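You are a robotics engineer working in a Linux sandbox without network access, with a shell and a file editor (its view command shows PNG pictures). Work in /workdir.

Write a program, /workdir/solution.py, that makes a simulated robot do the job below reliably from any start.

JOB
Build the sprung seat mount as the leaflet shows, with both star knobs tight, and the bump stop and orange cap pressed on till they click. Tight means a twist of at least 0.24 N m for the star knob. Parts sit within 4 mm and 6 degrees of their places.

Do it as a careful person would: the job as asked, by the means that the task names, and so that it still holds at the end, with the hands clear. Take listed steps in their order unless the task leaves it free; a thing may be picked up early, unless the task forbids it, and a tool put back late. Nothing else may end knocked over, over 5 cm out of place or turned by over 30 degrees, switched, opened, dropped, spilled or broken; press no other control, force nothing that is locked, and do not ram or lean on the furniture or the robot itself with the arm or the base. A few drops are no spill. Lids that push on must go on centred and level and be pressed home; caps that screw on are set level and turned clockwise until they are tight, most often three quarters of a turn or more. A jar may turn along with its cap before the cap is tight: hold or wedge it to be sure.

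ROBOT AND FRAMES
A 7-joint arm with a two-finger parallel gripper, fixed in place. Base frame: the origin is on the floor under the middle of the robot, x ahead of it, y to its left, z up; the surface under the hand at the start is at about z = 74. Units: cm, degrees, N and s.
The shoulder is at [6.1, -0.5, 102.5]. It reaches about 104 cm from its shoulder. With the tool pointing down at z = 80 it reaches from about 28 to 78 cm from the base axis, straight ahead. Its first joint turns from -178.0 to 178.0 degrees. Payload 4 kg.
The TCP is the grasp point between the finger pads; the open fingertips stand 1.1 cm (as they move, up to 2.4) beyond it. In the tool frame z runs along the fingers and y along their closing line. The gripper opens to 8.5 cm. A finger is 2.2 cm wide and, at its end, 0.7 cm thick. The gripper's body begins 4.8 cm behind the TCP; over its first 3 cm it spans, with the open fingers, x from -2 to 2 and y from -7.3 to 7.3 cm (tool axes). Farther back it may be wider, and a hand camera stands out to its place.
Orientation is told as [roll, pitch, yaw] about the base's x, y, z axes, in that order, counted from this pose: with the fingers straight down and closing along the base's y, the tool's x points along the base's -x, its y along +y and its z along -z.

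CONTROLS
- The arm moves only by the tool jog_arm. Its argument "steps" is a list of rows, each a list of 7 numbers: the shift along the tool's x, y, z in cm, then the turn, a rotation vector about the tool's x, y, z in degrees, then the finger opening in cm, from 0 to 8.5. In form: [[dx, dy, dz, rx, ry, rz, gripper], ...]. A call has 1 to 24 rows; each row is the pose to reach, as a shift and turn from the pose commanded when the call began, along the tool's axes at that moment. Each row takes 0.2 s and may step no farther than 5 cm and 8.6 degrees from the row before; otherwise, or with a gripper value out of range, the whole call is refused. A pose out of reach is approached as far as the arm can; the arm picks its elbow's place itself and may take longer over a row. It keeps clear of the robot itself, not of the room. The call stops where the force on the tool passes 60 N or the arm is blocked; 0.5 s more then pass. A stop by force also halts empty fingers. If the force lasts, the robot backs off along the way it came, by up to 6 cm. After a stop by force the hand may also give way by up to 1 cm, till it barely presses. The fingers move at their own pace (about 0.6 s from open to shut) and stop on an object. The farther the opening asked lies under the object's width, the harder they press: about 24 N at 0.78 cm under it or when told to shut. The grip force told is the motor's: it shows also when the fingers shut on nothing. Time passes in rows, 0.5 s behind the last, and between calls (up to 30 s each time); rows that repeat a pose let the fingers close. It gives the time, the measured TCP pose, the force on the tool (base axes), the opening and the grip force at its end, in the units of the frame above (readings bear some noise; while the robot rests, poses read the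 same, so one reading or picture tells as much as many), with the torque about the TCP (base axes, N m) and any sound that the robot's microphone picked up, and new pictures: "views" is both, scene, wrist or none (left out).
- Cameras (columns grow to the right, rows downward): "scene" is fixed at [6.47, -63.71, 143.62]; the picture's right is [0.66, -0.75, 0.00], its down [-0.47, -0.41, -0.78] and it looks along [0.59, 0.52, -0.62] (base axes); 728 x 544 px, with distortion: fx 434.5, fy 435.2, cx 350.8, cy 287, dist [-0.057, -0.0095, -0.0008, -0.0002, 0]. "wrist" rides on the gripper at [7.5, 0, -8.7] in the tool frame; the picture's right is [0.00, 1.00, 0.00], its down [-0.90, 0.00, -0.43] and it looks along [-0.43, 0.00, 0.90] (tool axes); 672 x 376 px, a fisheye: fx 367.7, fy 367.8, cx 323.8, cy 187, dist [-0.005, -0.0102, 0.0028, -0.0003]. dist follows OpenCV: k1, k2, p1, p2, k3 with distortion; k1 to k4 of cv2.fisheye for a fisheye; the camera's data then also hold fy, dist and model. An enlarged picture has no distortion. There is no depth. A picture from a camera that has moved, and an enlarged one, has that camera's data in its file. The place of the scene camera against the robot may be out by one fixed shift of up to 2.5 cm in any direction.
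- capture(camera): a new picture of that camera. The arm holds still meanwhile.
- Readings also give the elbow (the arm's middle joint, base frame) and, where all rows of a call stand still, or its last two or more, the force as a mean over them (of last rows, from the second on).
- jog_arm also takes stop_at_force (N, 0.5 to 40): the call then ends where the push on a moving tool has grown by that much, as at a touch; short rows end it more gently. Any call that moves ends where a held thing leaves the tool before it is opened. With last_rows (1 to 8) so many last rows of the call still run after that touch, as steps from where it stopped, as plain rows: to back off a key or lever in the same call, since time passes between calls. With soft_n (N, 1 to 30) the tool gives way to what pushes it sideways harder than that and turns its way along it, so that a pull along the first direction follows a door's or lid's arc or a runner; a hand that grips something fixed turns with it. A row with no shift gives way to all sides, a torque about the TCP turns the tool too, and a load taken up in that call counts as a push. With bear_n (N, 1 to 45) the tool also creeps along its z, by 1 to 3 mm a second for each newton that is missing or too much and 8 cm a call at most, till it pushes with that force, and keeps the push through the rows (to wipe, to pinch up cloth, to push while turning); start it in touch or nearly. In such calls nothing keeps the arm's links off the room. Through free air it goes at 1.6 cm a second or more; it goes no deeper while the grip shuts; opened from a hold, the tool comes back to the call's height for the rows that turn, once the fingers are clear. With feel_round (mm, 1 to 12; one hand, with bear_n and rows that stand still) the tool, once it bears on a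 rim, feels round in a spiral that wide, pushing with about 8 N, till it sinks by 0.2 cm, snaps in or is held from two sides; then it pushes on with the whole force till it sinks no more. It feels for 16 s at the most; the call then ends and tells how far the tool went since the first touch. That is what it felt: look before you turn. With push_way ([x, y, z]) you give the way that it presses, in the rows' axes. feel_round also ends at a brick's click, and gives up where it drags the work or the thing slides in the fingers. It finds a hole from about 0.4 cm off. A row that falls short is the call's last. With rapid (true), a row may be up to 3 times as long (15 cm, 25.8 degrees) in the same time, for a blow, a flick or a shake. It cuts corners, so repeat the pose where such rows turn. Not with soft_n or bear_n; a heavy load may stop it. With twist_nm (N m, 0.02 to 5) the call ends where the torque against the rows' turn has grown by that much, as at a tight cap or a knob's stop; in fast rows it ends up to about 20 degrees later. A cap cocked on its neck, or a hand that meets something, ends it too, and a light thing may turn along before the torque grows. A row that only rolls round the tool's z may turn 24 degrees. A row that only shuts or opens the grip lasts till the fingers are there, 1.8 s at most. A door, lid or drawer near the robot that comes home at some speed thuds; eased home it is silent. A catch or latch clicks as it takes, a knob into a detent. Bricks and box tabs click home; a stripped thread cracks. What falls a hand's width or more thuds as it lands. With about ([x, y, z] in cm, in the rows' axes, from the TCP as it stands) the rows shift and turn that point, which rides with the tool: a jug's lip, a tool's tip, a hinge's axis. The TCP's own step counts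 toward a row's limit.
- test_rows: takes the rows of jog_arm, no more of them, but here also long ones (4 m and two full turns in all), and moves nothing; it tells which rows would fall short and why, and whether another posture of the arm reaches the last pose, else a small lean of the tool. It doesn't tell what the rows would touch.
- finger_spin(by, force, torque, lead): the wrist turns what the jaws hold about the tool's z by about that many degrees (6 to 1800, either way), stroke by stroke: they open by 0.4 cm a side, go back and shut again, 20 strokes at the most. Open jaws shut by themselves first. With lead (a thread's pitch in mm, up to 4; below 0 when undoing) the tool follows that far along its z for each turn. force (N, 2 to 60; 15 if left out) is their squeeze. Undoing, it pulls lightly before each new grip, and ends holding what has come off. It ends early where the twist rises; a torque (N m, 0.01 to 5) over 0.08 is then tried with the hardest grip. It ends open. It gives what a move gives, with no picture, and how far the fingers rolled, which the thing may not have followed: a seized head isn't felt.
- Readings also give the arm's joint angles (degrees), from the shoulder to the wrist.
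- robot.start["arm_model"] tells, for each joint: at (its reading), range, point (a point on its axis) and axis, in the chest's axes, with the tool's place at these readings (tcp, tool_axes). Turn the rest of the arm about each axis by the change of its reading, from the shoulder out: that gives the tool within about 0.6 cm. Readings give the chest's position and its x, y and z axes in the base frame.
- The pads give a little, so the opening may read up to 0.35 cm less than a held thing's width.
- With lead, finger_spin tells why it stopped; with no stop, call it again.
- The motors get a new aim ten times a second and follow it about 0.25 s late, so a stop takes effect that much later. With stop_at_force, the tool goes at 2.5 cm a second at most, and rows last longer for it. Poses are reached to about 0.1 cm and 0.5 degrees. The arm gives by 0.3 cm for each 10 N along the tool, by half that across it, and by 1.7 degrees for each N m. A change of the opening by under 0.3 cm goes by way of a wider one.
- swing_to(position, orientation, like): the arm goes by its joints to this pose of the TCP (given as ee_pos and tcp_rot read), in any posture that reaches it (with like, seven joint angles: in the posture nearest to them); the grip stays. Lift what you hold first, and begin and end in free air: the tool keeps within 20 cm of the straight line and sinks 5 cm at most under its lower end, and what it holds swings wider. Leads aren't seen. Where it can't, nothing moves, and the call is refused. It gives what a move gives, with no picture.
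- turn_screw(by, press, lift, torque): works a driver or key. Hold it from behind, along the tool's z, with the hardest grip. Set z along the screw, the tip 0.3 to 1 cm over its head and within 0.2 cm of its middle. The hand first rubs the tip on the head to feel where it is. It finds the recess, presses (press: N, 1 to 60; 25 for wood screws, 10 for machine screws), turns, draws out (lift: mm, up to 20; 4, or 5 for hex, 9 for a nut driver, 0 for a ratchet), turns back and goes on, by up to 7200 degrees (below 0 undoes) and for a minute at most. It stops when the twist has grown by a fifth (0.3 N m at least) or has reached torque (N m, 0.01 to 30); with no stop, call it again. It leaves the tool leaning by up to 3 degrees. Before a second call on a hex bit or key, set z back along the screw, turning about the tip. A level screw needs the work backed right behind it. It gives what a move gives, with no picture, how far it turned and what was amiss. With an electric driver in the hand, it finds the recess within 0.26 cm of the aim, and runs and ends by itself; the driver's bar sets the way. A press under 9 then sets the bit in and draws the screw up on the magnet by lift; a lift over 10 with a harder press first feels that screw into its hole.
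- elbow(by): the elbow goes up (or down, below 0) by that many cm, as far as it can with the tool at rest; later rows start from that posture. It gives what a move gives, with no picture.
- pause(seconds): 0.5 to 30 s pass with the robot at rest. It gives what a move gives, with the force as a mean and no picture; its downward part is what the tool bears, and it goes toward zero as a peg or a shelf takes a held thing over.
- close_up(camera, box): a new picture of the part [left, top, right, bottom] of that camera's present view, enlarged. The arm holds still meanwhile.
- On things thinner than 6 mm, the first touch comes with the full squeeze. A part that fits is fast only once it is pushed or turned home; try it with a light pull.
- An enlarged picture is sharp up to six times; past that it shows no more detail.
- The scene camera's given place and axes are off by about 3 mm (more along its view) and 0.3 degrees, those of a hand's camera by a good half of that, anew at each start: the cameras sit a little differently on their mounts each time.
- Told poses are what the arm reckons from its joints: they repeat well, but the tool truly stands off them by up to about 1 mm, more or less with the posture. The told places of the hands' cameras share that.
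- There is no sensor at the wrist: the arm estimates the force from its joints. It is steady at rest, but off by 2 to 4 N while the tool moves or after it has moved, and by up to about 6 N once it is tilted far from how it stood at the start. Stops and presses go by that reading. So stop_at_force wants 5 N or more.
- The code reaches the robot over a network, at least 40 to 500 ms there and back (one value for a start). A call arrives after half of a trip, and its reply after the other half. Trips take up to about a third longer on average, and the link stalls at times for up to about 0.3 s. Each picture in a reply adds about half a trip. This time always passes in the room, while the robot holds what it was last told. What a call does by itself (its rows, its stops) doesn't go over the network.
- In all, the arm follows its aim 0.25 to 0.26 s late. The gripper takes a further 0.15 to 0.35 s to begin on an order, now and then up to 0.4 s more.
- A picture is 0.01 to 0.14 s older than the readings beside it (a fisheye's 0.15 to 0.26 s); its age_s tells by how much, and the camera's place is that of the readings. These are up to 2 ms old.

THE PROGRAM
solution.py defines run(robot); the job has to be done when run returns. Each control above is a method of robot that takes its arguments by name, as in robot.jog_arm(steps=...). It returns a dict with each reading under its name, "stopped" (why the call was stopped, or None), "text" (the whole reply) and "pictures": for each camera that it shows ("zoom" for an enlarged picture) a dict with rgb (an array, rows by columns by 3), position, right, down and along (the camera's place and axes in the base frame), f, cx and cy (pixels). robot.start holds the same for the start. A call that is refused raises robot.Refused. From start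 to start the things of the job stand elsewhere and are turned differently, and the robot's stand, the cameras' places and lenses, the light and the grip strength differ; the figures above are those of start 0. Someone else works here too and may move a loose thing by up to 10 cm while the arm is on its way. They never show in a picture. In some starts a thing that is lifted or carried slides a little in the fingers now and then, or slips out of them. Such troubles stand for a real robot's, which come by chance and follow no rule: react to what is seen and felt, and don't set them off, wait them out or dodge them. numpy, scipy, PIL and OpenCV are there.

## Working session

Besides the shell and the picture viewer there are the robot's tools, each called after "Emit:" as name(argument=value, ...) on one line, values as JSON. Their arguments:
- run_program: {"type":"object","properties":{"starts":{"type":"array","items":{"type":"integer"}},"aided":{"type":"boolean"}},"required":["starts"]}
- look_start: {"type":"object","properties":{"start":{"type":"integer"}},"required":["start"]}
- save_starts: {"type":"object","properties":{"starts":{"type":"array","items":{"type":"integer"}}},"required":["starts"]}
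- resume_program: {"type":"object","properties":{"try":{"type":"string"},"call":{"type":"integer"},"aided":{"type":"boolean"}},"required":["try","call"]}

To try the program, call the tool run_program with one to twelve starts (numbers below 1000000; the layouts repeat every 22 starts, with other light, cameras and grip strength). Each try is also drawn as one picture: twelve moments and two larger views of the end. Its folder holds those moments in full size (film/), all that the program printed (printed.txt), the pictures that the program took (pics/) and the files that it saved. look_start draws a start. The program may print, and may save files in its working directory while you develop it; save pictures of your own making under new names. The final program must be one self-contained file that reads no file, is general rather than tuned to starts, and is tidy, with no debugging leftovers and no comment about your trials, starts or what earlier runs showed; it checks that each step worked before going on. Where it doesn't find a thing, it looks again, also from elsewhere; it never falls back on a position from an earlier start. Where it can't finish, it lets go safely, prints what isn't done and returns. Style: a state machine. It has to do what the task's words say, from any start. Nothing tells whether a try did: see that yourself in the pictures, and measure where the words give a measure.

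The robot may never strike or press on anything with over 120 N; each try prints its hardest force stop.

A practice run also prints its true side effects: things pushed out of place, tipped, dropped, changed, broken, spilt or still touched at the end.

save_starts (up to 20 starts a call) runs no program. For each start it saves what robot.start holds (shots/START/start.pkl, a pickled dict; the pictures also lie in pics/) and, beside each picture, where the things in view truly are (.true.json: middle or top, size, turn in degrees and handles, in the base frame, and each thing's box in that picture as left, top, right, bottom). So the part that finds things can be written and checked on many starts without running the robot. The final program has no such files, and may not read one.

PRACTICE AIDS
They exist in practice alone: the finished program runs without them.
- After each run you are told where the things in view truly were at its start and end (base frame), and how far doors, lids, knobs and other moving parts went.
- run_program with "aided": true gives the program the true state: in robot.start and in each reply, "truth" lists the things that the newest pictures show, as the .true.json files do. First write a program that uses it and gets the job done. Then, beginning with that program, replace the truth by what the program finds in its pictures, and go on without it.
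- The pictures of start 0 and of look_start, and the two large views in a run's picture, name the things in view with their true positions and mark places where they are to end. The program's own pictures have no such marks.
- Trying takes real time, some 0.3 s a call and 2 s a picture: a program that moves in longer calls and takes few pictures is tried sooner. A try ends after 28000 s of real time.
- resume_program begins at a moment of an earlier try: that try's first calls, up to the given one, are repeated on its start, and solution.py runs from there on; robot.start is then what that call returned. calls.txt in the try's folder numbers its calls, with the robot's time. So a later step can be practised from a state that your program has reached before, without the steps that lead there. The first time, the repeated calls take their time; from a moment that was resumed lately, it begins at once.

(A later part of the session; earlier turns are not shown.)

```bash
cd /workdir; cat src/g_see.py; cat src/h_world.py | head -150
```

```text
# ----------------------------------------------------------------------------- finding things

def log_colours(rgb):
    """Red against green, blue against green, and brightness, as logarithms."""
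    image = np.log(cv2.GaussianBlur(rgb.astype(np.float32), (0, 0), 0.7) + 4)
    return np.stack([image[..., 0] - image[..., 1], image[..., 2] - image[..., 1], image[..., 1]], -1)


def wood_colour(views):
    """The table top's colour in this light; all other colours are judged against it."""
    colours = np.vstack([log_colours(view.rgb)[::4, ::4].reshape(-1, 3) for view in views])
    red, blue = colours[:, 0], colours[:, 1]
    woody = (red > 0.08) & (red < 0.5) & (blue > -0.7) & (red - blue > 0.4)
    return np.median(colours[woody], 0) if woody.any() else None


class Scan:
    """One picture, shrunk to so many pixels a cm and sorted into masks by colour."""

    def __init__(self, view, wood, scale=10):
        self.full = view
        self.view = view.shrunk(scale / view.scale(view.on_level(view.size / 2, TABLE)))
        red, blue, light = np.moveaxis(log_colours(self.view.rgb) - wood, -1, 0)
        self.seen = ~self.view.hand_mask()
        masks = {'wood': (np.abs(red) < 0.1) & (np.abs(blue) < 0.14),
                 'blue': (red < -0.3) & (blue > 0.6),
                 'green': (red < -0.36) & (blue < 0.35),
                 'red': (red > 0.25) & (blue > -0.08),
                 'orange': (red > 0.18) & (blue < -0.14),
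                 'yellow': (red > -0.33) & (red < 0.16) & (blue < np.where(red < -0.1, 0.08, -0.15))}
        grounds = np.concatenate([light[masks[name] & self.seen] + darker
                                  for name, darker in (('wood', 0.0), ('blue', 0.34), ('green', 0.25))])
        light = light - (np.median(grounds) if len(grounds) > 100 else 0.0)
        neutral = (red > -0.4) & (red < -0.09) & (blue > 0.18) & (blue < 0.62) & ~masks['green']
        glossy = (light < -1.45) & (red < -0.09) & (blue > 0.4)
        masks.update(black=neutral & (light < -0.62) | glossy, pale=neutral & (light >= -0.62),
                     table=masks['wood'] & (light > -0.45))
        self.masks = {name: mask & self.seen for name, mask in masks.items()}
        hubs = self.brass_hubs()
        self.masks.update(brass=hubs, black=self.masks['black'] | grown(hubs, 2), yellow=self.masks['yellow'] & ~hubs)

    def brass_hubs(self):
        """The small yellow patches that are largely fringed with solid black: the hubs of fallen knobs."""
        yellow = ndimage.binary_fill_holes(self.masks['yellow'])
        black, hubs = grown(eroded(self.masks['black'], 2), 2), np.zeros_like(yellow)
        patches, _ = ndimage.label(grown(yellow, 4))
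        fringes = ~grown(yellow, 2)
        for number, crop in enumerate(ndimage.find_objects(patches), 1):
            patch = patches[crop] == number
            scale = self.view.scale(self.view.on_level([crop[1].start, crop[0].start], TABLE + 1.5))
            if (0.2 < yellow[crop][patch].sum() / scale ** 2 < 5.5
                    and black[crop][patch & fringes[crop]].mean() > 0.25):
                hubs[crop] |= patch & yellow[crop]
        return hubs

    def at(self, mask, points):
        """The mask's values where these points appear; False outside the picture."""
        pixels = self.view.project(points)
        cols, rows = np.moveaxis(np.clip(np.round(pixels), 0, self.view.size - 1).astype(int), -1, 0)
        return mask[rows, cols] & self.view.frames(pixels, 0)

    def patches(self, colour, allowed):
        """The solid patches of one colour, with their holes filled."""
        mask = self.masks[colour] & allowed
        if colour in ('red', 'yellow'):
            mask = eroded(grown(mask, 3), 3)
        holes, count = ndimage.label(~mask)
        mask |= (np.bincount(holes.ravel(), minlength=count + 1) < 1200)[holes]
        return grown(eroded(mask, 3), 3)


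class Overhead:
    """The colours of several scans, as a map of one level seen from above."""
    CELL = 0.5
    CORNER, CELLS = np.array([-25.0, -95.0]), (290, 400)

    def __init__(self, scans, z):
        self.scans, self.z = scans, z
        self.points = self.place(np.moveaxis(np.indices(self.CELLS), 0, -1))
        self.looks = sum(scan.at(scan.seen, self.points).astype(int) for scan in scans)

    def place(self, cells):
        flat = self.CORNER + np.asarray(cells) * self.CELL
        return np.concatenate([flat, np.full_like(flat[..., :1], self.z)], -1)

    def share(self, *colours):
        votes = sum(scan.at(scan.masks[colour], self.points).astype(np.float32)
                    for scan in self.scans for colour in colours)
        return votes / np.maximum(self.looks, 1).astype(np.float32)

    def covered(self, pose, size):
        return (np.abs(pose.local(self.points)[..., :2]) < np.array(size) / 2).all(-1)

    def rectangle(self, inside, outside, size, yaws=range(0, 180, 3), open_back=False):
        """The pose of the rectangle that best parts inside from outside, and how well it is filled."""
        reach = int(np.hypot(*size) / 2 / self.CELL) + 5
        offsets = (np.moveaxis(np.indices((2 * reach + 1,) * 2), 0, -1) - reach) * self.CELL
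        field = (inside - outside).astype(np.float32)
        best = (-np.inf, None)
        for yaw in yaws:
            local = offsets @ turn_z(yaw)[:2, :2]
            beyond = (np.abs(local) - np.array(size) / 2).max(-1)
            border = (beyond >= 0) & (beyond < 1.5) & ~(open_back & (local[..., 1] > size[1] / 2))
            score = cv2.filter2D(field, -1, (beyond < 0).astype(np.float32) - border)
            cell = np.unravel_index(score.argmax(), score.shape)
            if score[cell] > best[0]:
                best = score[cell], Pose([*self.place(cell)[:2], TABLE], turn_z(yaw))
        return best[1], float(field[self.covered(best[1], size)].mean())


class Thing:
    """A loose part. With no kind, it is something in the way that was not recognised."""

    def __init__(self, kind, pose, score=0.0, shape=None, colour=None):
        self.kind, self.pose, self.score = kind, pose, score
        self.shape, self.colour = shape or kind.shape, colour or kind.colour
        self.detail = self.failures = 0.0

    @property
    def middle(self):
        return self.pose.apply(self.shape.middle)

    @property
    def points(self):
        return self.pose.apply(self.shape.points)


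def overlap(view, mask, known, outlines):
    """How well a silhouette agrees with a mask where the picture is known: 0 to 1."""
    pixels = view.project(np.vstack(outlines))
    low = np.clip(pixels.min(0).astype(int) - 9, 0, view.size - 1)
    high = np.clip(pixels.max(0).astype(int) + 10, low + 1, view.size)
    crop = np.s_[low[1]:high[1], low[0]:high[0]]
    body = np.zeros(high[::-1] - low[::-1], np.uint8)
    for outline in outlines:
        corners = np.round(np.clip(view.project(outline) - low, -2000, 2000) * 8).astype(np.int32)
        cv2.fillConvexPoly(body, cv2.convexHull(corners), 1, shift=3)
    body = body > 0
    either = (body | (grown(body, 7) & mask[crop])) & known[crop]
    return float((body & mask[crop] & known[crop]).sum() / max(either.sum(), 0.6 * body.sum(), 1))


def resting_poses(kind, view, pixel, floor):
    """The ways a part of this kind may lie on the floor so that its middle shows at the pixel."""
    spins = (0, 20, 40) if kind is KNOB else (0,)
    for tilt in kind.tilts:
        for yaw in (0,) if tilt % 180 == 0 else range(0, 180 if kind.reversible else 360, 15):
            for spin in spins:
                R = turn_z(yaw) @ turn([0, tilt, 0]) @ turn_z(spin)
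                hull = np.vstack(kind.shape.hulls) @ R.T
                height = (hull[:, 2].max() - hull[:, 2].min()) / 2
                middle = view.on_level(pixel, floor + height)
                pose = Pose(middle - (hull.max(0) + hull.min(0)) / 2, R)
                outline = cv2.moments(cv2.convexHull(view.project(hull + pose.p).astype(np.float32)))
                centre = np.array([outline['m10'], outline['m01']]) / max(outline['m00'], 1e-6)
                yield pose.shifted(middle - view.on_level(centre, floor + height))


def alike(kind, a, b):
    """Whether fits that start from these two poses would end the same."""
    return (abs(a.tilt - b.tilt) < 8 and angle_between(a.axis, b.axis) < 25 and np.linalg.norm(a.p - b.p) < 0.8
            and (kind is not KNOB or abs(wrap(heading(a.R[:, 0] @ b.R), 60)) < 12))


def recognise(scan, kinds, mask, known, seeds, floors, others, earlier):
    """The part of these kinds that best explains the patch round the seed pixels, or None.

    earlier: things that were there when it was last seen.
    """
    def match(kind, pose):
        outlines = kind.shape.outlines(pose)
        hub = overlap(scan.view, scan.masks['brass'], known, outlines[:1]) if kind is KNOB else 0.0
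        return overlap(scan.view, mask, known, outlines) + 0.4 * hub

    def refined(kind, pose, spread, search=0.0):
        return Fit(scan.full, kind.shape, pose, spread, search, others=others, colour=kind.colour)

    def rated(kind, fit):
        return Thing(kind, fit.pose, match(kind, fit.pose) + 0.6 * fit.support + 0.002 * fit.evidence
                     + (0.08 if fit.pose.tilt < 15 else 0.0))

    def settled(kind, pose):
        flat = abs(wrap(pose.tilt, 180)) < 1
        fit = refined(kind, pose, [0.4, 0.4, 0.1, *[0.5 if flat else 6] * 2, 20], 0.9)
        propped = refined(kind, fit.pose, [0.4, 0.4, 0.3, 8, 8, 20])
        return rated(kind, propped if propped.evidence > fit.evidence + 0.08 * abs(fit.evidence) + 4 else fit)

    guesses = [(match(kind, pose), kind, pose) for kind in kinds for floor in floors for seed in seeds
               for pose in resting_poses(kind, scan.view, seed, floor)]
    guesses.sort(key=lambda guess: -guess[0])
    tried = []
    for value, kind, pose in guesses:
        flat = round(pose.tilt) % 180 == 0
        if (value >= max(0.4, guesses[0][0] - (0.25 if flat else 0.1)) and (flat or len(tried) <= 16)
                and not any(kind is k and alike(kind, pose, p) for k, p in tried)):
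            tried.append((kind, pose))
    best = max((settled(kind, pose) for kind, pose in tried), key=lambda thing: thing.score, default=None)
    for thing in (settled(old.kind, old.pose) for old in earlier):
        if best is None or thing.score > best.score + 0.1:
            best = thing
    if best is not None and best.pose.tilt > 15:
        rocked = [best.pose.turned(turn(level(way) * 11), best.middle) for way in range(0, 360, 90)]
        best = max([best] + [rated(best.kind, refined(best.kind, pose, [0.3, 0.3, 0.15, 6, 6, 10], 0.4))
                             for pose in rocked], key=lambda thing: thing.score)
    return best


def fit_plate(view, guess, others):
    """The bridge plate near the guess, however it is propped up."""
    rough = Fit(view, Shape(PLATE.shape.pieces[0]), guess, [1.5, 1.5, 0.8, 1, 8, 8], 1.5, guess.R, others,
                'green outline').pose
    fits = [Fit(view, PLATE.shape, rough.turned(turn(rough.R[:, 0] * roll), rough.p), [0.4, 0.4, 0.4, 6, 3, 2],
                0.5, rough.R, others) for roll in (0, -8, 8, -16, 16, -24, 24)]
    return max(fits, key=lambda fit: fit.evidence)


class World:
    """What is known about the table. built holds the mounted parts, with poses in the base's frame."""
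    RECOGNISED = 1.1

    def __init__(self):
        self.wood = self.table = self.leaflet = self.base = None
        self.trays, self.loose, self.built, self.snags = [], [], [], []

    # ---- what stands where

    def assembly(self):
        if self.base is None:
            return []
        return [(BASE, self.base)] + [(thing.shape, self.base @ thing.pose) for thing in self.built]

    def solids(self, without=None):
        return self.assembly() + [(t.shape, t.pose) for t in self.loose if t is not without and t.kind]

    def near(self, point, distance, without=None):
        return [(shape, pose) for shape, pose in self.solids(without)
                if flat_distance(pose.p, point) < distance + shape.span]

    def nearest(self, kind, point):
        return min((thing for thing in self.loose if thing.kind is kind), default=None,
                   key=lambda thing: flat_distance(thing.middle, point))

    def build(self, kind, place, seen):
        """Counts a part as mounted at this place on the base."""
        self.loose = [thing for thing in self.loose if np.linalg.norm(thing.pose.p - seen.p) > 2.0]
        self.built.append(Thing(kind, self.base.inverse() @ seen if kind is KNOB else place))

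    def refit_built(self, view, kind):
        thing = next(thing for thing in self.built if thing.kind is kind)
        others = [(other.shape, self.base @ other.pose) for other in self.built if other is not thing]
        fit = Fit(view, thing.shape, self.base @ thing.pose, [0.08, 0.08, 0.04, 0.4, 0.4, 0.4], others=others)
        if fit.support > 0.5:
            thing.pose = self.base.inverse() @ fit.pose

    def platforms(self, without=None):
        """The level surfaces above the table top, highest first, as (pose, size, height)."""
        slabs = [(pose, 2 * shape.pieces[0].half, pose.p[2] + shape.pieces[0].thickness)
                 for shape, pose in self.solids(without) if shape in (BASE, PLATE.shape)]
        slabs += [(tray, np.array(TRAY_SIZE) - 2 * RIM_WIDTH, TABLE + TRAY_FLOOR) for tray in self.trays]
        return sorted(slabs, key=lambda slab: -slab[2])

    def floors_behind(self, view, pixel):
        """The heights of the surfaces that a thing seen at this pixel may lie on."""
        heights = [z for pose, size, z in self.platforms()
                   if (np.abs(pose.local(view.on_level(pixel, z + 0.8))[:2]) < size / 2).all()]
        return heights + [TABLE] if not heights or heights[-1] > TABLE + 1 else heights

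    def floor_under(self, point, without=None):
        return max([TABLE] + [z for pose, size, z in self.platforms(without)
                              if z < point[2] and (np.abs(pose.local(point)[:2]) < size / 2).all()])

    def edge_distance(self, point):
        """How far the point is inside the table's outline."""
        return cv2.pointPolygonTest(self.table[:, :2].astype(np.float32), tuple(map(float, point[:2])), True)

    def leaflet_faces(self, wider=0.0):
        """Points on the leaflet's board and on its foot."""
        x = np.linspace(-1, 1, 46) * (LEAFLET_SIZE[0] / 2 + wider)
        up = np.array([0, np.sin(np.radians(LEAFLET_LEAN)), np.cos(np.radians(LEAFLET_LEAN))])
        return [self.leaflet.apply((x[:, None, None] * [1, 0, 0] + np.arange(length + 0.5)[:, None] * way)
                                   .reshape(-1, 3) + 0.3 * UP)
                for way, length in ((up, LEAFLET_SIZE[1]), (level(90), LEAFLET_FOOT))] if self.leaflet else []

    def rims(self):
        rings = []
        for inset in (0.0, RIM_WIDTH):
            corners = np.array([[1, 1], [-1, 1], [-1, -1], [1, -1], [1, 1]]) * (np.array(TRAY_SIZE) / 2 - inset)
            ring = np.vstack([np.linspace(a, b, 80) for a, b in zip(corners, corners[1:])])
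            rings += [np.c_[ring, np.full(len(ring), z)] for z in (RIM_HEIGHT, RIM_HEIGHT / 2)]
        return [tray.apply(np.vstack(rings)) for tray in self.trays]

    def safe_height(self):
        """The height above which nothing but the leaflet is in the way."""
        return max([TABLE + POST_TOP] + [pose.p[2] + shape.height for shape, pose in self.solids()]) + 2.0

    def obstacles(self, *without):
        """Points on everything that the hand or its load must not touch."""
        clouds = [pose.apply(shape.points) for shape, pose in self.assembly()]
        clouds += [thing.points for thing in self.loose if thing not in without]
        return np.vstack(clouds + self.rims() + self.leaflet_faces(1.5) + self.snags)

    # ---- taking in pictures

    def survey(self, views):
        """Finds everything anew from pictures that cover the table."""
        self.wood = wood_colour(views) if self.wood is None else self.wood
        if self.wood is None:
            return
        scans = [Scan(view, self.wood) for view in views]
        ground = Overhead(scans, TABLE)
        regions, _ = ndimage.label(grown(eroded(ground.share('table', 'blue') > 0.45, 2), 4))
        top = (ground.share('table') > 0.9) & (Overhead(scans, TABLE - TABLE_THICKNESS).share('table') > 0.9)
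        top &= (regions > 0) & (regions == np.bincount(regions[regions > 0], minlength=1).argmax())
        if top.sum() < 400:
            return
        self.table = ground.points[top][ConvexHull(ground.points[top][:, :2]).vertices]
        on_table = np.zeros(top.shape, np.uint8)
        cv2.fillConvexPoly(on_table, cv2.convexHull(np.argwhere(top)[:, ::-1].astype(np.int32)), 1)
        self.find_leaflet(ground, on_table > 0)
        self.loose, self.snags = [], []
        self.find_trays(scans, on_table > 0)
        self.find_base(scans)
        self.find_plate(scans)
        for scan in sorted(scans, key=lambda scan: -scan.masks['table'].mean()):
            self.find_parts(scan)

    def update(self, view):
        """Checks the trays and the loose parts against one picture."""
        scan = Scan(view, self.wood)
        self.trays = [self.fit_tray(view, tray) for tray in self.trays]
        self.check_plate(scan)
        self.find_parts(scan)

    def check_plate(self, scan):
        plate = next((thing for thing in self.loose if thing.kind is PLATE), None)
        if plate is not None:
            top = plate.pose.apply([[x, y, PLATE_THICKNESS] for x in range(-10, 11) for y in (-1.8, 1.8)])
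            seen = scan.at(scan.seen, top)
            if seen.mean() > 0.8 and scan.at(scan.masks['green'], top)[seen].mean() < 0.6:
                self.loose.remove(plate)
            elif seen.mean() < 0.9 or scan.full.scale(plate.pose.p) < 1.2 * plate.detail:
                return
        self.find_plate([scan])

    def find_leaflet(self, ground, on_table):
        facing = int(azimuth(self.table.mean(0))) - 90
        paper = (ground.looks > 0) * eroded(on_table, 3) * (1 - ground.share('wood', 'blue'))
        pose, filled = ground.rectangle(paper * (0.5 + ground.share('pale') / 2), ground.share('wood', 'blue'),
                                        (LEAFLET_SIZE[0] + 1, 5), range(facing - 60, facing + 60, 2), True)
        if filled > 0.5:
            self.leaflet = pose.shifted(-2.5 * pose.R[:, 1])

    def find_trays(self, scans, on_table):
        rims = Overhead(scans, TABLE + 1.0)
        blue, self.trays = rims.share('blue') * on_table, []
        for _ in range(2):
            pose, filled = rims.rectangle(blue, rims.share('wood'), TRAY_SIZE)
            if filled > 0.4:
                blue = blue * ~rims.covered(pose, TRAY_SIZE)
                self.trays.append(self.fit_tray(self.best_view(scans, TRAY, pose), pose))

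    def fit_tray(self, view, pose):
        """The tray near this pose, or farther off if it is not there."""
        best = None
```

```bash
cd /workdir; cat src/h_world.py | tail -n +151; cat src/j_measure.py
```

```text
        for play in (1.5, 10.0):
            fit = Fit(view, TRAY, pose, [play, play, 0.02, 0.02, 0.02, 6], play, None,
                      self.near(pose.p, 20), 'blue outline')
            if best is None or fit.evidence > max(best.evidence, 0) + 40:
                best = fit
            if best.support > 0.5 or best.seen < 0.15:
                break
        return best.pose if best.support > 0.5 and best.evidence > 20 else pose

    @staticmethod
    def best_view(scans, shape, pose):
        points = pose.apply(shape.points)
        return max(scans, key=lambda scan: scan.at(scan.seen, points).mean() ** 4 * scan.full.scale(pose.p)).full

    def green_on_table(self, scans, z):
        """An overhead map, and its green apart from the leaflet's print."""
        overhead = Overhead(scans, z)
        green = overhead.share('green')
        if self.leaflet:
            local = self.leaflet.local(overhead.points)
            green = green * ~((local[..., 1] > -0.5) & (np.abs(local[..., 0]) < 22 + local[..., 1]))
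        return overhead, green

    def find_base(self, scans):
        """Looks for the base anywhere in these pictures; True if it is there."""
        overhead, green = self.green_on_table(scans, TABLE + BASE_THICKNESS)
        pose, filled = overhead.rectangle(green, overhead.share('wood', 'blue'), (25, 11))
        if filled < 0.35:
            return False
        if self.base is not None and pose.R[:, 0] @ self.base.R[:, 0] < 0:
            pose = Pose(pose.p, pose.R @ turn_z(180))
        view = self.best_view(scans, BASE, pose)
        fit = max((self.fit_base(view, Pose(pose.p, pose.R @ turn_z(yaw)), 2.0) for yaw in (0, -3, 3, -7, 7)),
                  key=lambda fit: fit.evidence)
        fit = self.fit_base(view, fit.pose, 0.3)
        if fit.support > 0.45:
            self.base = fit.pose
        return fit.support > 0.45

    def fit_base(self, view, guess, search, others=()):
        guess = Pose([*guess.p[:2], TABLE], turn_z(heading(guess.R[:, 0])))
        others = [(thing.shape, guess @ thing.pose) for thing in self.built] + list(others)
        return Fit(view, BASE, guess, [0.4, 0.4, 0.05, 0.1, 0.1, 2], search, others=others)

    def find_plate(self, scans):
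        """Looks for the loose bridge plate in these pictures."""
        if any(shape is PLATE.shape for shape, _ in [*self.assembly(), *scans[0].full.carried]):
            return
        overhead, green = self.green_on_table(scans, TABLE + 1.5)
        if self.base is not None:
            green = green * ~overhead.covered(self.base, (26.5, 12.5))
        pose, filled = overhead.rectangle(green, overhead.share('wood', 'blue'), (21, 5.2))
        if filled > 0.4:
            view = self.best_view(scans, PLATE.shape, pose)
            fit = fit_plate(view, pose.raised(0.9), self.assembly())
            plate = Thing(PLATE, fit.pose, 2 * fit.support)
            plate.detail = fit.scale * fit.seen ** 3
            self.loose = [thing for thing in self.loose if thing.kind is not PLATE] + [plate]

    def find_parts(self, scan):
        """Checks the loose parts against one picture, and adds those that are new in it."""
        view = scan.view
        hiding = self.leaflet_faces(1.0) + [
            outline for shape, pose in self.solids() if shape is BASE or shape is PLATE.shape
            for outline in shape.outlines(pose)[1:]]
        hiding += [outline for thing in self.built if thing.kind is not PLATE
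                   for outline in thing.shape.outlines(self.base @ thing.pose)]
        clear = scan.seen & ~view.silhouette(hiding, 3)
        rows, cols = np.indices(clear.shape)
        flat = view.on_level(np.stack([cols, rows], -1), TABLE)
        sides = unit(np.cross(UP, np.roll(self.table, -1, 0) - self.table))
        inside = np.min([(flat - corner) @ side for corner, side in zip(self.table, sides)], 0)
        for colour in ('orange', 'yellow', 'red', 'black', 'pale'):
            allowed = clear & (inside > {'red': -6.0, 'orange': -1.5, 'yellow': -1.5}.get(colour, 0.3))
            mask = scan.patches(colour, allowed)
            known = allowed & (mask | ~grown(scan.masks['red'] | self.covering(scan), 2))
            outdated = [thing for thing in self.loose
                        if thing.colour == colour and not self.still_holds(scan, thing, mask, known)]
            self.loose = [thing for thing in self.loose if thing not in outdated]
            self.add_parts(scan, colour, mask, known, outdated)

    def covering(self, scan):
        """Where the bridge plate shows, which may hide parts under it."""
        plates = [shape.outlines(pose)[0] for shape, pose in self.solids() if shape is PLATE.shape]
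        return scan.view.silhouette(plates, 2) & scan.masks['green']

    @staticmethod
    def detail(scan, thing, known):
        """How well this picture shows the thing: its pixels a cm, less for what is hidden or aslant."""
        steep = unit(scan.view.camera.p - thing.middle)[2]
        return scan.full.scale(thing.middle) * scan.at(known, thing.points).mean() ** 3 * steep

    def still_holds(self, scan, thing, mask, known):
        """False where the picture shows that the thing has gone, or shows it better than before."""
        visible = scan.at(known, thing.points).mean()
        if visible < 0.5:
            return True
        match = overlap(scan.view, mask, known, thing.shape.outlines(thing.pose))
        return (match > (0.6 if visible > 0.9 and thing.kind else 0.15)
                and self.detail(scan, thing, known) < 1.2 * thing.detail)

    def add_parts(self, scan, colour, mask, known, outdated):
        view, mounted = scan.view, [thing.kind for thing in self.built]
        kinds = [kind for kind in ROUND_KINDS if kind.colour == colour and mounted.count(kind) < 1 + (kind in PAIRED)]
        left = mask & ~view.silhouette([outline for thing in self.loose if thing.colour == colour
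                                        for outline in thing.shape.outlines(thing.pose)], 4)
        for _ in range(10):
            depth = ndimage.distance_transform_edt(np.pad(left, 1))[1:-1, 1:-1]
            peak = np.array(np.unravel_index(depth.argmax(), depth.shape))
            floors = self.floors_behind(view, peak[::-1])
            scale = view.scale(view.on_level(peak[::-1], floors[0]))
            if depth.max() < 0.45 * scale:
                return
            regions, _ = ndimage.label(left)
            patch = regions == regions[tuple(peak)]
            centre = np.argwhere(patch).mean(0)
            seeds = [centre[::-1]] + ([peak[::-1]] if np.linalg.norm(peak - centre) > 0.7 * scale else [])
            spot = view.on_level(seeds[0], floors[0] + 1)
            area, thing = patch.sum() / scale ** 2, None
            if 2.5 < area < 150:
                earlier = [old for old in outdated if old.kind in kinds and scan.at(patch, old.points).mean() > 0.3]
                thing = recognise(scan, kinds, mask, known, seeds, floors, self.near(spot, 6), earlier)
            if thing is not None and thing.score > self.RECOGNISED:
                left &= ~view.silhouette(thing.shape.outlines(thing.pose), 4)
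                real = self.edge_distance(thing.middle) > (-1.0 if thing.pose.tilt < 15 else 1.0)
            else:
                radius = min(np.sqrt(area / np.pi), 4.0)
                lump = Shape(pin(radius, 0, 7 if colour == 'red' else min(2 * radius, 3.0), 0.2))
                thing = Thing(None, Pose([*spot[:2], floors[0]]), 0.0, lump, colour)
                left &= ~patch
                real = (3 < area < 150 and depth.max() > 0.7 * scale and self.edge_distance(spot) > 1.5
                        and all(flat_distance(spot, other.middle) > 2 for other in self.loose))
            thing.detail = self.detail(scan, thing, known)
            if real:
                self.loose.append(thing)


# ----------------------------------------------------------------------------- measuring

def calibrate(fits, base):
    """The hand camera's true place against its told one, from fits of the base in several views."""
    roots = [np.linalg.cholesky(fit.information + np.eye(6)).T for fit in fits]

    def poses(x):
        return Pose(x[:3], turn(x[3:6])), Pose(base.p + x[6:9], turn([x[9], x[10], x[11]]) @ base.R)

    def errors(x):
        mount, true = poses(x)
        rows = [x / [0.12, 0.12, 0.12, 0.18, 0.18, 0.18, 2, 2, 0.06, 0.06, 0.06, 2]]
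        for fit, root in zip(fits, roots):
            shown = fit.view.camera @ (fit.view.told @ mount).inverse() @ true
            away = np.r_[shown.apply(BASE.middle) - fit.pose.apply(BASE.middle),
                         np.radians(rotvec(shown.R @ fit.pose.R.T))]
            rows.append(root @ away)
        return np.concatenate(rows)

    return poses(least_squares(errors, np.zeros(12)).x)


def held(thing, tool):
    """The thing in the tool's frame, once the pads have squared it up between them."""
    kind, part = thing.kind, tool.inverse() @ thing.pose
    part = part.turned(align(part.axis, part.axis * [1, 0, 1]), part.apply(UP * np.mean(kind.band[:2])))
    if kind.reversible and part.axis[2] > 0:
        part = part.turned(turn([0, 180, 0]), part.apply(kind.shape.middle))
    return Thing(kind, part.shifted([0, -part.p[1], 0]))


def fit_load(view, load, others):
    """The fit of the part in the fingers, which may have slid or swivelled there."""
    tool, kind = view.tool, load.kind
    guess = tool @ load.pose
    closing = tool.R[:, 1]
    axes = np.c_[unit(np.cross(closing, guess.axis)), closing, guess.axis]
    pivot = guess.apply(UP * np.mean(kind.band[:2]))

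    def attempt(swivel, search):
        return Fit(view, load.shape, guess.turned(turn(closing * swivel), pivot), [0.3, 0.06, 0.3, 1, 5, 8],
                   search, axes, others, kind.colour)

    best = attempt(0, 0.0)
    if best.agreement < 0.75:
        fits = [attempt(swivel, search) for swivel in (0, -10, 10, -22, 22, -40, 40) for search in (0.6, 1.5)]
        other = max(fits, key=lambda fit: fit.evidence)
        if other.evidence > best.evidence + 0.1 * abs(best.evidence):
            best = other
    return best


def fit_on_pin(view, kind, place, others):
    """The fit of a part that is threaded on at its place, or hangs above it."""
    spins = (0, 20, 40) if kind is KNOB else (0,)
    play = 0.25 if kind is SPRING else 0.08
    fits = [Fit(view, kind.shape, Pose(place.p + UP * rise, place.R @ turn_z(spin)),
                [play, play, 0.25, 1.5, 1.5, 1 if kind is PLATE else 15], 0.0, None, others, kind.colour)
            for rise in (0.0, 0.4, 0.8, 1.3, 1.9) for spin in spins]
    return max(fits, key=lambda fit: fit.evidence)


def colour_share(view, wood, kind, pose, others):
    """How much of the part's visible skin has the part's colour in the picture."""
    scan, eye = Scan(view, wood, 30), view.camera.p
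    points = pose.apply(kind.shape.points)
    for shape, at in [(kind.shape, pose), *others]:
        points = points[~shape.hides(at.local(points), at.local(eye))]
    points = points[scan.at(scan.seen, points)]
    mask = scan.masks[kind.colour] | (kind.colour == 'pale' and scan.masks['black'])
    return float(scan.at(grown(mask, 2), points).mean()) if len(points) else 0.0
```

```bash
cd /workdir; cat src/i_plan.py
```

```text
# ----------------------------------------------------------------------------- planning

BOX_MARGINS = np.array([0.0, 0.05, 0.2, 0.3] * 2 + [0.6] * 4)
FINGERS = [0, 1, 4, 5]
MOST_DROP = 1.6


def room(tool, opening, points, boxes=slice(None)):
    """The gap (cm) between the hand and the nearest of these points, or the table under its body."""
    low, high = (corner[boxes] for corner in hand_boxes(opening))
    local = tool.local(points)
    local = local[((local > low.min(0) - 3) & (local < high.max(0) + 3)).all(1)]
    outside = np.maximum(np.maximum(low[:, None] - local, local - high[:, None]), 0)
    gaps = np.sqrt(np.einsum('ijk,ijk->ij', outside, outside).min(1, initial=9.0))
    heights = tool.apply(box_corners(low, high))[..., 2].min(1) - TABLE - TRAY_FLOOR
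    margins = BOX_MARGINS[boxes]
    return float((np.where(margins > 0.1, np.minimum(gaps, heights), gaps) - margins).min())


def lowest(tool, opening, load=None):
    """The height of the lowest point of the hand and of its load (a Thing in the tool frame)."""
    points = box_corners(*hand_boxes(opening)).reshape(-1, 3)
    if load is not None:
        points = np.vstack([points] + load.shape.outlines(load.pose))
    return tool.apply(points)[:, 2].min()


def lifted(tool, opening, load, height):
    """The pose raised until all of it is above the height, and drawn in where that is too far."""
    tool = tool.raised(max(0.0, height - lowest(tool, opening, load)))
    for _ in range(8):
        if np.linalg.norm(tool.p - HAND_LENGTH * tool.axis - SHOULDER) < UPPER_ARM + FOREARM - 1.3:
            break
        tool = tool.shifted(-0.7 * level(azimuth(tool.p)))
    return tool


def twist_change(a, b):
    return abs(tool_coordinates(a)[5] - tool_coordinates(b)[5])


def lean_in_hand(tool, part):
    """The angle between the part's axis and the hand's."""
    return angle_between(-tool.axis, part.axis)


def stances(thing):
    """The poses that a part may be taken to have: one that is the same either way up may have two."""
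    poses = [thing.pose]
    if thing.kind.reversible:
        poses.append(thing.pose.turned(turn(thing.pose.R[:, 0] * 180), thing.middle))
        return [pose for pose in poses if pose.tilt < 125]
    return poses


def set_down_ways(load, opening):
    """The ways to put the load on a floor at height 0, upright first.

    Each is the part's tilt, the tool's pose, and how far above the floor the hand has to let go.
    """
    closing = unit(load.pose.R[1] * [1, 1, 0])
    corners = box_corners(*hand_boxes(opening))
    margins = np.where(BOX_MARGINS > 0.1, BOX_MARGINS + TRAY_FLOOR, 0.0) + 0.15
    for tilt in (tilt for tilt in (0, 90, -90, 180) if abs(tilt) in load.kind.tilts):
        part = Pose(R=turn(tilt * closing))
        hull = np.vstack(load.shape.outlines(part))
        tool = part.shifted(-np.r_[hull.mean(0)[:2], hull[:, 2].min()]) @ load.pose.inverse()
        drop = max(0.0, (margins - tool.apply(corners)[..., 2].min(1)).max())
        if drop < MOST_DROP:
            yield abs(tilt), tool, drop


def detour(load, opening):
    """The cost of a grasp that does not do for mounting: it grows with the regrasps still to come."""
    if lean_in_hand(Pose(), load.pose) <= load.kind.most_lean:
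        return 0.0
    return min((tilt / 10 + 3 * drop for tilt, _, drop in set_down_ways(load, opening)), default=25.0)


class Grasp:
    """Where the tool goes for the part at this pose, how wide it opens, and how wide the part is."""

    def __init__(self, tool, part, opening, width, cost):
        self.tool, self.part, self.opening, self.width, self.cost = tool, part, opening, width, cost


def grasp_axes(kind, part):
    """Tool axes that close across the part's axis, each with a cost for how it will be held."""
    standing = part.tilt < 45 or part.tilt > 135
    across = unit(np.cross(part.axis, UP))
    spins = range(0, 360, 10) if standing else [heading(across @ part.R) + half for half in (0, 180)]
    for spin in spins:
        closing = part.R @ level(spin)
        if abs(closing[2]) > 0.42:
            continue
        cost = 0.0
        if kind is KNOB and standing:
            cost = abs(wrap(spin, 60)) / 12
        elif kind is PLATE:
            cost = 1.5 * abs(np.sin(np.radians(spin)))
        for lean in range(-180, 180, 6):
            along = turn(closing * lean) @ -part.axis
            if along[2] < -0.5:
                again = 3.0 if abs(lean) > kind.most_lean else 0.0
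                yield np.c_[np.cross(closing, along), closing, along], cost + again + abs(lean) / 18


def plan_grasp(world, thing, now, without=None):
    """The best grasp on a loose part, or None. without: a thing to leave out of account."""
    grasps = [grasp_for(world, thing, part, now, without) for part in stances(thing)]
    return min((grasp for grasp in grasps if grasp), key=lambda grasp: grasp.cost, default=None)


def grasp_for(world, thing, part, now, without):
    kind = thing.kind
    low, high, width = kind.band if part.tilt < 30 else kind.girth
    widest = 4.0 if kind is KNOB else width
    grip_point = part.apply(UP * (low + high) / 2)
    band = part.apply(np.outer(np.linspace(low, high, 21), UP))
    points = world.obstacles(thing, without)
    points = points[np.linalg.norm(points - grip_point, axis=1) < 45]
    close_by = points[np.linalg.norm(points - grip_point, axis=1) < 9]
    own = thing.points
    floor = max(world.floor_under(thing.middle, thing), own[:, 2].min() - 0.3)
    ledge = low if part.tilt < 30 and kind not in (BUSH, KNOB) else None
    tip = fingertip(width)

    options = []
    for axes, cost in grasp_axes(kind, part):
        rough = Pose(grip_point - axes[:, 2] * (tip - 0.5), axes)
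        if strain(rough) <= 1:
            options.append((cost + 2.5 * strain(rough) + twist_change(rough, now) / 400, axes))
    best = None
    for cost, axes in sorted(options, key=lambda option: option[0]):
        if best is not None and cost > best.cost:
            break
        for offset, over_rim in itertools.product((0.0, -0.4, 0.4, -0.75, 0.75), (False, True)):
            corners = np.array([[x - offset, y * (width / 2 + 0.7), 0] for x in (-1.1, 1.1) for y in (-1, 1)])
            corners = grip_point + corners @ axes.T
            limit = TABLE + RIM_HEIGHT + 0.11 if over_rim else floor + 0.13
            depth = min(max((high - low) / 2 + 0.4, 1.0), (corners[:, 2].min() - limit) / -axes[2, 2])
            if ledge is not None:
                depth = min(depth, (part.local(corners)[:, 2].min() - ledge - 0.1) / -(axes[:, 2] @ part.axis))
            tool = Pose(grip_point - axes @ [offset, 0, tip - depth], axes)
            on_pad = tool.local(band)
            contact = (high - low) * ((np.abs(on_pad[:, 0]) < 1.0) & (on_pad[:, 2] < tip)).mean()
            if contact < 0.18:
                continue
            least = (cost + 1.2 * abs(offset) + 4 * max(0.0, min(high - low, 1.0) - contact)
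                     + detour(Thing(kind, tool.inverse() @ part), width))
            for gap, narrow in ((0.9, 0.0), (0.5, 0.4), (0.25, 1.2)):
                total = least + narrow
                if best is not None and total >= best.cost:
                    break
                opening = min(widest + 2 * gap, FULL_OPENING)
                space = min(room(tool, size, close_by, FINGERS) for size in (opening, width))
                if space < 0.1 or room(tool, opening, own) < 0.05:
                    continue
                space = min(space, room(tool, opening, points))
                total += 4 * max(0.0, 0.6 - space)
                if space >= 0.1 and (best is None or total < best.cost):
                    best = Grasp(tool, part, opening, width, total)
    return best


def plan_look(world, point, now, distance, shun=()):
    """A pose from which the hand camera has a clear, steep view of the point.

    shun: camera places that have been tried.
    """
    points, solids = world.obstacles(), world.near(point, 25)
    rim = point + 2.0 * np.array([level(angle) for angle in range(0, 360, 60)])
    options = []
    for twist, lean, side in itertools.product(range(-135, 136, 45), range(-48, 25, 8), (0, -14, 14)):
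        axes = tool_axes(azimuth(point), (side, lean), twist)
        tool = Pose(point - axes @ [3.0, 0, distance - 9.0], axes)
        tool = tool.shifted(tool.axis * min(0.0, lowest(tool, FULL_OPENING) - world.safe_height()) / -axes[2, 2])
        eye = tool.apply(CAMERA_IN_TOOL.p)
        cost = (3 * strain(tool) + (angle_between(eye - point, UP) / 25) ** 2 + (abs(lean) + abs(side)) / 40
                + twist_change(tool, now) / 200 + 3 * sum(np.linalg.norm(eye - old) < 6 for old in shun))
        options.append((cost + (20 if strain(tool) > 1 else 0), tool, eye))
    best = (np.inf, None)
    for cost, tool, eye in sorted(options, key=lambda option: option[0]):
        if cost > best[0]:
            break
        hidden = sum(shape.hides(pose.local(rim), pose.local(eye)).mean() for shape, pose in solids
                     if flat_distance(pose.p, point) > 2.5)
        cost += 4 * hidden + 10 * max(0.0, 1.5 - room(tool, FULL_OPENING, points))
        best = min(best, (cost, tool), key=lambda option: option[0])
    return best[1]


def tool_for(load, part, spin):
    """The tool pose that puts the load's axis on the part pose's, turned by spin about it."""
    return Pose(part.p, part.R @ turn_z(spin)) @ load.pose.inverse()


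def plan_mounting(world, load, seat, opening, now):
    """The spin for mounting the load at the seat, and how far short of it the hand must stop."""
    kind, points = load.kind, world.obstacles()
    points = points[np.linalg.norm(points - seat.p, axis=1) < 45]
    best = (np.inf, None, None)
    for spin in (0, 180) if kind is PLATE else range(0, 360, 10):
        tool = tool_for(load, seat, spin)
        above = lifted(tool, opening, load, world.safe_height())
        effort = max(strain(tool), strain(above))
        cost = 3 * effort + twist_change(tool, now) / 300
        if kind is KNOB:
            cost = 3 * effort + abs(tool_coordinates(tool)[5] - 125) / 20
        if effort > 1 or cost > best[0]:
            continue
        for short in (0.0,) if kind in FASTENED else np.arange(0, 4.6, 0.3):
            space = min(room(tool.raised(short), size, points) for size in (opening, opening + 1.2))
            if space >= 0.1:
                best = min(best, (cost + (0.3 if kind is SEAT else 1.5) * short + 2 * max(0.0, 1.2 - space), spin, short))
                break
    return best[1:] if best[1] is not None else None


def plan_pressing(world, point, now):
    """The upright tool pose at this point that leaves the closed hand the most room."""
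    points = world.obstacles()
    points = points[np.linalg.norm((points - point)[:, :2], axis=1) > 2.6]
    tools = [Pose(point, tool_axes(azimuth(point), (0, 0), twist)) for twist in range(-140, 141, 10)]
    return max(tools, key=lambda tool: min(room(tool, 0.0, points), 1.5) - twist_change(tool, now) / 600)


def free_spots(world, radius, shun=()):
    """Places on the table or in a tray with room for a part and for the hand, roomiest first."""
    tree = cKDTree(world.obstacles()[:, :2])
    spots = []
    for bearing, reach in itertools.product(range(-60, 76, 4), range(38, 67, 4)):
        spot = around(bearing, reach, TABLE + 0.7)
        spot[2] = world.floor_under(spot)
        space = min(tree.query(spot[:2])[0], world.edge_distance(spot) - 2) - radius
        if space > 1.5 and all(flat_distance(spot, place) > radius + keep_off for place, keep_off in shun):
            spots.append((min(space, 6.0) - abs(reach - 50) / 8, spot))
    return [spot for _, spot in sorted(spots, key=lambda item: -item[0])]


def plan_set_down(world, load, opening, now, shun):
    """A tool pose that puts the load on a free spot, upright or else well placed for the next grasp."""
    points = world.obstacles()
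    spots = free_spots(world, load.shape.radius, shun)[:24:2]
    for tilt, stance, drop in set_down_ways(load, opening):
        options = []
        for spin in range(0, 360, 20):
            best = (np.inf, None)
            for rank, spot in enumerate(spots):
                tool = Pose(spot + UP * drop, turn_z(spin)) @ stance
                effort = max(strain(tool), strain(lifted(tool, opening, load, world.safe_height())))
                cost = 3 * effort + rank / 10 + flat_distance(spot, now.p) / 40 + twist_change(tool, now) / 400
                if effort <= 1 and cost < best[0] and room(tool, opening + 1.5, points) > 0.1:
                    best = (cost, tool)
            options += [best] * (best[1] is not None)
        if tilt:
            grasps = [plan_grasp(world, Thing(load.kind, tool.raised(-drop) @ load.pose), now) for _, tool in options]
            options = [(cost + grasp.cost, tool) for (cost, tool), grasp in zip(options, grasps) if grasp]
        if options:
            return min(options, key=lambda option: option[0])[1]
    return None


def plan_nudge(world, thing):
    """A shift along its floor that brings a hemmed-in part into the open, and the pose to start from."""
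    points = world.obstacles(thing)
    tree = cKDTree(points[points[:, 2] > thing.points[:, 2].min() + 0.2][:, :2])

    def merit(shift):
        way = thing.middle + np.outer([0.25, 0.5, 0.75, 1.0], shift)
        gaps = tree.query(way[:, :2])[0]
        return (np.minimum(gaps, thing.shape.radius + 2.5).sum() - max(0.0, reach_of(way[-1]) - 70) / 2
                - 3 * max(0.0, 4 - world.edge_distance(way[-1])))

    shift = max((3.0 * level(angle) for angle in range(0, 360, 15)), key=merit)
    top = np.r_[thing.middle[:2], thing.points[:, 2].max()]
    options = []
    for twist in range(-120, 121, 20):
        tool = tool_pose(eased(np.r_[azimuth(top), reach_of(top), top[2] + 2.4, 0, 0, twist]))
        pads = tool.apply([[x, 0, fingertip(0)] for x in (-1.1, 1.1)])
        tool = tool.shifted(top - (pads.mean(0) if tool.tilt > 176 else pads[pads[:, 2].argmin()]))
        space = min(room(tool.shifted(share * shift).raised(0.3), 0.0, points) for share in (0, 1))
        options.append((min(space, 1.0) - strain(tool) - abs(twist) / 500, space, tool))
    _, space, tool = max(options, key=lambda option: option[0])
    return (tool, shift) if space > 0.05 else None


def plan_route(world, arm, goal, load):
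    """Poses that rise clear of everything, pass the leaflet, and end at or above the goal."""
    faces = np.vstack(world.leaflet_faces(1.5) + [np.zeros((1, 3))])
    tree, opening = cKDTree(faces), max(arm.grip, arm.opening)
    best = (-np.inf, None)
    for extra, inward in itertools.product((0, 6, 12), (0, 8, 16)):
        height = world.safe_height() + extra
        stops = [lifted(pose, opening, load, height) for pose in (arm.aim, goal)]
        if inward:
            a, b = (tool_coordinates(stop) for stop in stops)
            reach = max(min(a[1], b[1], 70) - inward + 8, 36)
            stops[1:1] = [tool_pose(eased(np.r_[c[0], min(c[1], reach), c[2], 0, 0, c[5]])) for c in (a, b)]
        way = [lifted(pose, opening, load, height) for pose in stops[:1] + arm.arcs(stops)]
        space = min(room(pose, opening, faces) for pose in way)
        if load is not None:
            space = min(space, *(tree.query(pose.apply(load.points))[0].min() for pose in way))
        merit = min(space, 1.5) - 3 * max(0.0, max(strain(pose) for pose in way) - 1.3)
        if merit > best[0] + 0.2:
            best = merit, way
        if merit >= 1.5:
            break
    way = [arm.aim] + best[1]
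    return [pose for a, b in zip(way, way[1:]) if apart(a, b) for pose in straight(a, b)]
```

```bash
cd /workdir; head -300 src/k_job.py
```

```text
# ----------------------------------------------------------------------------- the job

class Step:
    """One part of the leaflet: its pin (x along the base), and the heights of its place and the pin's top."""

    def __init__(self, kind, x, z, mouth):
        self.kind, self.x, self.z, self.mouth = kind, x, z, mouth
        self.tries = self.misses = self.stalls = 0


def leaflet_steps():
    def on_posts(kind, z):
        return [Step(kind, x, z, POST_TOP) for x in (POST_X, -POST_X)]

    plate_z = 9.4
    on_spindle = [Step(kind, 0.0, z, plate_z + SPINDLE_TOP)
                  for kind, z in ((RACE, 10.0), (CAGE, 10.8), (FLANGE, 11.7), (CAP, 13.75))]
    return (on_posts(SEAT, 0.8) + [Step(BUMP, 0.0, 0.8, PEG_TOP)] + on_posts(SPRING, 1.6) + on_posts(BUSH, 7.6)
            + [Step(PLATE, 0.0, plate_z, POST_TOP)] + on_posts(BUFFER, 10.0) + on_posts(KNOB, 11.4) + on_spindle)


class Job:
    """The state machine. Each state is a method that returns the next state, or None at the end."""
    MOST_TRIES = 14
    CLOSE_DETAIL = 11.0
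    TIGHT, FULL_TWIST = 0.35, 0.6

    def __init__(self, robot):
        self.robot, self.arm, self.world = robot, Arm(robot), World()
        self.steps = leaflet_steps()
        self.thing = self.grasp = self.plate_start = self.last_seen = None
        self.spin = self.short = 0.0
        self.surveys = self.mishaps = 0
        self.calibrated = self.base_found = False
        self.eyes, self.searches = [], None

    def run(self):
        state = self.survey
        while state is not None:
            try:
                state = state()
            except Lost:
                print(f'The {self.thing.kind.name} slipped out of the fingers.')
                state = self.after_loss
            except (Blocked, self.robot.Refused) as reason:
                print(f'A move failed: {reason}')
                self.mishaps += 1
                state = self.get_free if self.mishaps < 25 else self.give_up

    # ---- shared moves and looks

    @property
    def step(self):
        return self.steps[0]

    def place(self, z):
        """The pose at height z on the pin of the present step."""
        return self.world.base @ Pose([self.step.x, 0.0, z])

    def candidates(self):
        return [thing for thing in self.world.loose if thing.kind is self.step.kind and thing.failures < 4]

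    def height(self):
        """How high the underside of the load is above the table."""
        return self.world.base.local(self.arm.part.p)[2]

    def above(self, tool):
        return lifted(tool, max(self.arm.grip, self.arm.opening), self.arm.load, self.world.safe_height())

    def rise(self):
        self.arm.line(self.above(self.arm.aim), free=True)

    def travel(self, goal):
        """Goes to the goal, or to above it where it is low."""
        arm = self.arm
        way = plan_route(self.world, arm, goal, arm.load)
        end = self.above(goal)
        arm.follow(way + straight(way[-1] if way else arm.aim, end) + [end] * 2, free=True)

    def sink(self, depth, step, force):
        """Goes down that far with care, going on past brief touches. True if it got there."""
        arm = self.arm
        goal = arm.pose.p[2] - depth
        for _ in range(5):
            start = arm.pose.p[2]
            if arm.feel_to(arm.aim.raised(goal - start), step, force):
                return True
            arm.ease_off()
            if arm.pose.p[2] < goal + 0.25 or arm.pose.p[2] > start - 0.12:
                break
        return arm.pose.p[2] < goal + 0.25

    def reset_posture(self, bearing):
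        """Brings the elbow up and unwinds the wrist, high above the table."""
        arm = self.arm
        c = tool_coordinates(arm.aim)
        arm.follow(arm.arcs([arm.aim, tool_pose([np.clip(c[0], -30, 55), 50, 108, 0, 0, c[5]])]), free=True)
        for goal in (bearing, 0, 30):
            try:
                return arm.swing(tool_pose([goal, 53, 110, 0, 0, -90]))
            except self.robot.Refused:
                continue

    def look(self, point, distance=25.0):
        """Takes a wide picture of the point from a place not yet tried, and takes in what it shows."""
        self.travel(plan_look(self.world, point, self.arm.aim, distance, self.eyes))
        view = self.arm.picture()
        self.eyes.append(view.camera.p)
        self.check_base(view)
        self.world.update(view)
        return view

    def check_base(self, view, least=0.5):
        """Follows the base if at least this share of it is in the picture. True if it was found."""
        world = self.world
        fit = world.fit_base(view, world.base, 0.0)
        if fit.framed < least:
            return False
        if fit.support < 0.7:
            fit = max(fit, world.fit_base(view, world.base, 1.5), key=lambda fit: fit.evidence)
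        if fit.support > 0.55:
            world.base = fit.pose
            return True
        return world.find_base([Scan(view, world.wood)])

    def find_base_again(self):
        self.eyes = []
        for _ in range(3):
            self.travel(plan_look(self.world, self.world.base.p, self.arm.aim, 40.0, self.eyes))
            view = self.arm.picture()
            self.eyes.append(view.camera.p)
            if self.check_base(view):
                return True
        return False

    def measure_load(self, *points):
        """Measures how the part sits in the fingers; gives the picture, or None if it does not show it."""
        arm = self.arm
        view = arm.look_at(np.vstack([arm.part.apply(arm.load.shape.points), *points]), 1.0)
        fit = fit_load(view, arm.load, [])
        if fit.agreement < 0.5:
            return None
        arm.load.pose = arm.pose.inverse() @ fit.pose
        view.carried = [(arm.load.shape, fit.pose)]
        return view

    # ---- states: finding

    def survey(self):
        """Looks the whole table over."""
        arm, world = self.arm, self.world
        reach, z, twist, first = ((53, 110, -90, -60), (58, 104, 0, -66), (44, 108, 90, -46))[self.surveys % 3]
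        self.surveys += 1
        arm.set_grip(FULL_OPENING)
        self.rise()
        self.reset_posture(-30)
        views = []
        for bearing in range(first, 90, 28):
            pose = tool_pose(eased(np.array([bearing, reach, z, 0, -24 * (twist == 0), twist], float)))
            try:
                arm.follow(arm.arcs([arm.aim, pose]) + [pose], free=True)
            except Blocked:
                break
            views.append(arm.picture())
        world.survey(views)
        if world.base is None:
            return self.survey if self.surveys < 3 else self.give_up
        return self.choose if self.calibrated else self.calibrate

    def calibrate(self):
        """Finds how the camera sits on the hand, from views of the base from three sides."""
        arm, world, fits = self.arm, self.world, []
        self.calibrated = True
        for twist in (-115, 0, 115):
            axes = tool_axes(azimuth(world.base.p), (0, 0), twist)
            self.travel(Pose(world.base.p + UP * 24 + axes[:, 0] * 1.5, axes))
            view = arm.look_at(world.base.apply(BASE.points))
            others = [pair for pair in world.solids() if pair[0] is not BASE]
            rough = world.fit_base(view, world.base, 1.0, others)
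            fit = Fit(view, BASE, rough.pose, [0.3, 0.3, 0.3, 1, 1, 1], others=others)
            if fit.support > 0.6:
                fits.append(fit)
        if len(fits) == 3:
            arm.mount, world.base = calibrate(fits, world.base)
        return self.choose

    def choose(self):
        """Picks the loose part for the next step."""
        if not self.steps:
            return self.inspect
        self.step.tries += 1
        if self.step.tries > self.MOST_TRIES:
            return self.give_up
        if not self.candidates():
            return self.search
        self.thing = min(self.candidates(), key=lambda thing: (
            thing.failures + reach_of(thing.middle) / 60 + min(thing.pose.tilt, 90) / 90 - 3 * min(thing.score, 1.5)))
        self.eyes, self.searches = [], None
        return self.find

    def search(self):
        """Looks wherever the missing part is likeliest to be, and then everywhere."""
        world, kind = self.world, self.step.kind
        if self.searches is None:
            doubtful = [thing.middle for thing in sorted(world.loose, key=lambda thing: thing.score)
                        if thing.colour == kind.colour and (thing.detail < self.CLOSE_DETAIL or not thing.kind)]
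            hiding = [pose.p for shape, pose in world.solids() if shape in (BASE, PLATE.shape)][:2]
            self.searches = [self.last_seen] * (self.last_seen is not None) + doubtful[:6] + hiding * 2
            self.eyes = []
        while self.searches:
            self.look(self.searches.pop(0), 30.0)
            if self.candidates():
                return self.choose
        self.searches = None
        self.step.tries += 2
        return self.survey

    def find(self):
        """Looks at the chosen part from close by: it may have been moved."""
        world, kind, expected = self.world, self.thing.kind, self.thing.middle
        self.last_seen = expected
        for _ in range(3):
            self.look(expected)
            thing = world.nearest(kind, expected)
            if thing is None or flat_distance(thing.middle, expected) > 14:
                return self.choose
            if flat_distance(thing.middle, expected) < 4:
                world.update(self.arm.look_at(thing.points, 3.5))
                thing = world.nearest(kind, expected)
                if thing is None or flat_distance(thing.middle, expected) > 4:
                    return self.choose
                if thing.detail > self.CLOSE_DETAIL:
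                    break
            expected = thing.middle
        thing.failures, self.thing = self.thing.failures, thing
        if kind is PLATE and self.plate_start is None:
            self.plate_start = thing.pose.p
        self.grasp = plan_grasp(world, thing, self.arm.aim)
        return self.approach if self.grasp else self.make_room

    # ---- states: picking up

    def make_room(self):
        """Chooses between taking a neighbour away and pushing the part into the open."""
        world, thing = self.world, self.thing
        thing.failures += 1
        for other in world.loose:
            if (other.kind and other is not thing and other.failures < 2
                    and flat_distance(other.middle, thing.middle) < other.shape.span + 9
                    and plan_grasp(world, thing, self.arm.aim, other) and plan_grasp(world, other, self.arm.aim)):
                self.thing, self.eyes = other, []
                return self.find
        return self.nudge

    def nudge(self):
        """Drags the part along with the closed fingertips."""
        arm, world, thing = self.arm, self.world, self.thing
        plan = plan_nudge(world, thing)
        if plan is None:
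            world.snags = []
            return self.choose
        tool, shift = plan
        arm.grip = 0.0
        self.travel(tool)
        if arm.feel_to(tool.raised(0.6), hold=2):
            arm.true_up(tool.raised(0.6))
            self.sink(1.2, 0.2, 6)
            arm.line(arm.aim.raised(-0.18), hold=1)
            arm.feel_to(arm.aim.shifted(shift), 0.6, 14)
        self.rise()
        arm.set_grip(FULL_OPENING)
        thing.pose, thing.detail, world.snags = thing.pose.shifted(shift / 2), 0.0, []
        return self.choose

    def approach(self):
        """Comes down over the part and measures it once more."""
        arm, world, thing, grasp = self.arm, self.world, self.thing, self.grasp
        arm.grip = max(grasp.opening, 6.0)
        self.travel(grasp.tool)
        if not arm.feel_to(grasp.tool.raised(4.0 + 3.0 * (thing.kind is PLATE)), hold=2):
            return self.snagged
        view = arm.look_at(thing.points, 1.5)
        others = world.near(thing.middle, 6, thing)
        fit = Fit(view, thing.shape, grasp.part, [0.2, 0.2, 0.08, 1.5, 1.5, 4], 0.5, None, others, thing.colour)
        if fit.agreement < 0.55:
            thing.failures, thing.detail = thing.failures + 0.5, 0.0
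            return self.choose
        grasp.tool = grasp.tool.shifted(fit.pose.apply(thing.shape.middle) - thing.middle)
        thing.pose = fit.pose
        return self.close_on

    def close_on(self):
        """Goes down round the part and grips it."""
        arm, thing, grasp = self.arm, self.thing, self.grasp
        arm.grip = grasp.opening
        over = grasp.tool.raised(arm.aim.p[2] - grasp.tool.p[2])
        arm.line(over, hold=1, free=True)
        arm.true_up(over)
```

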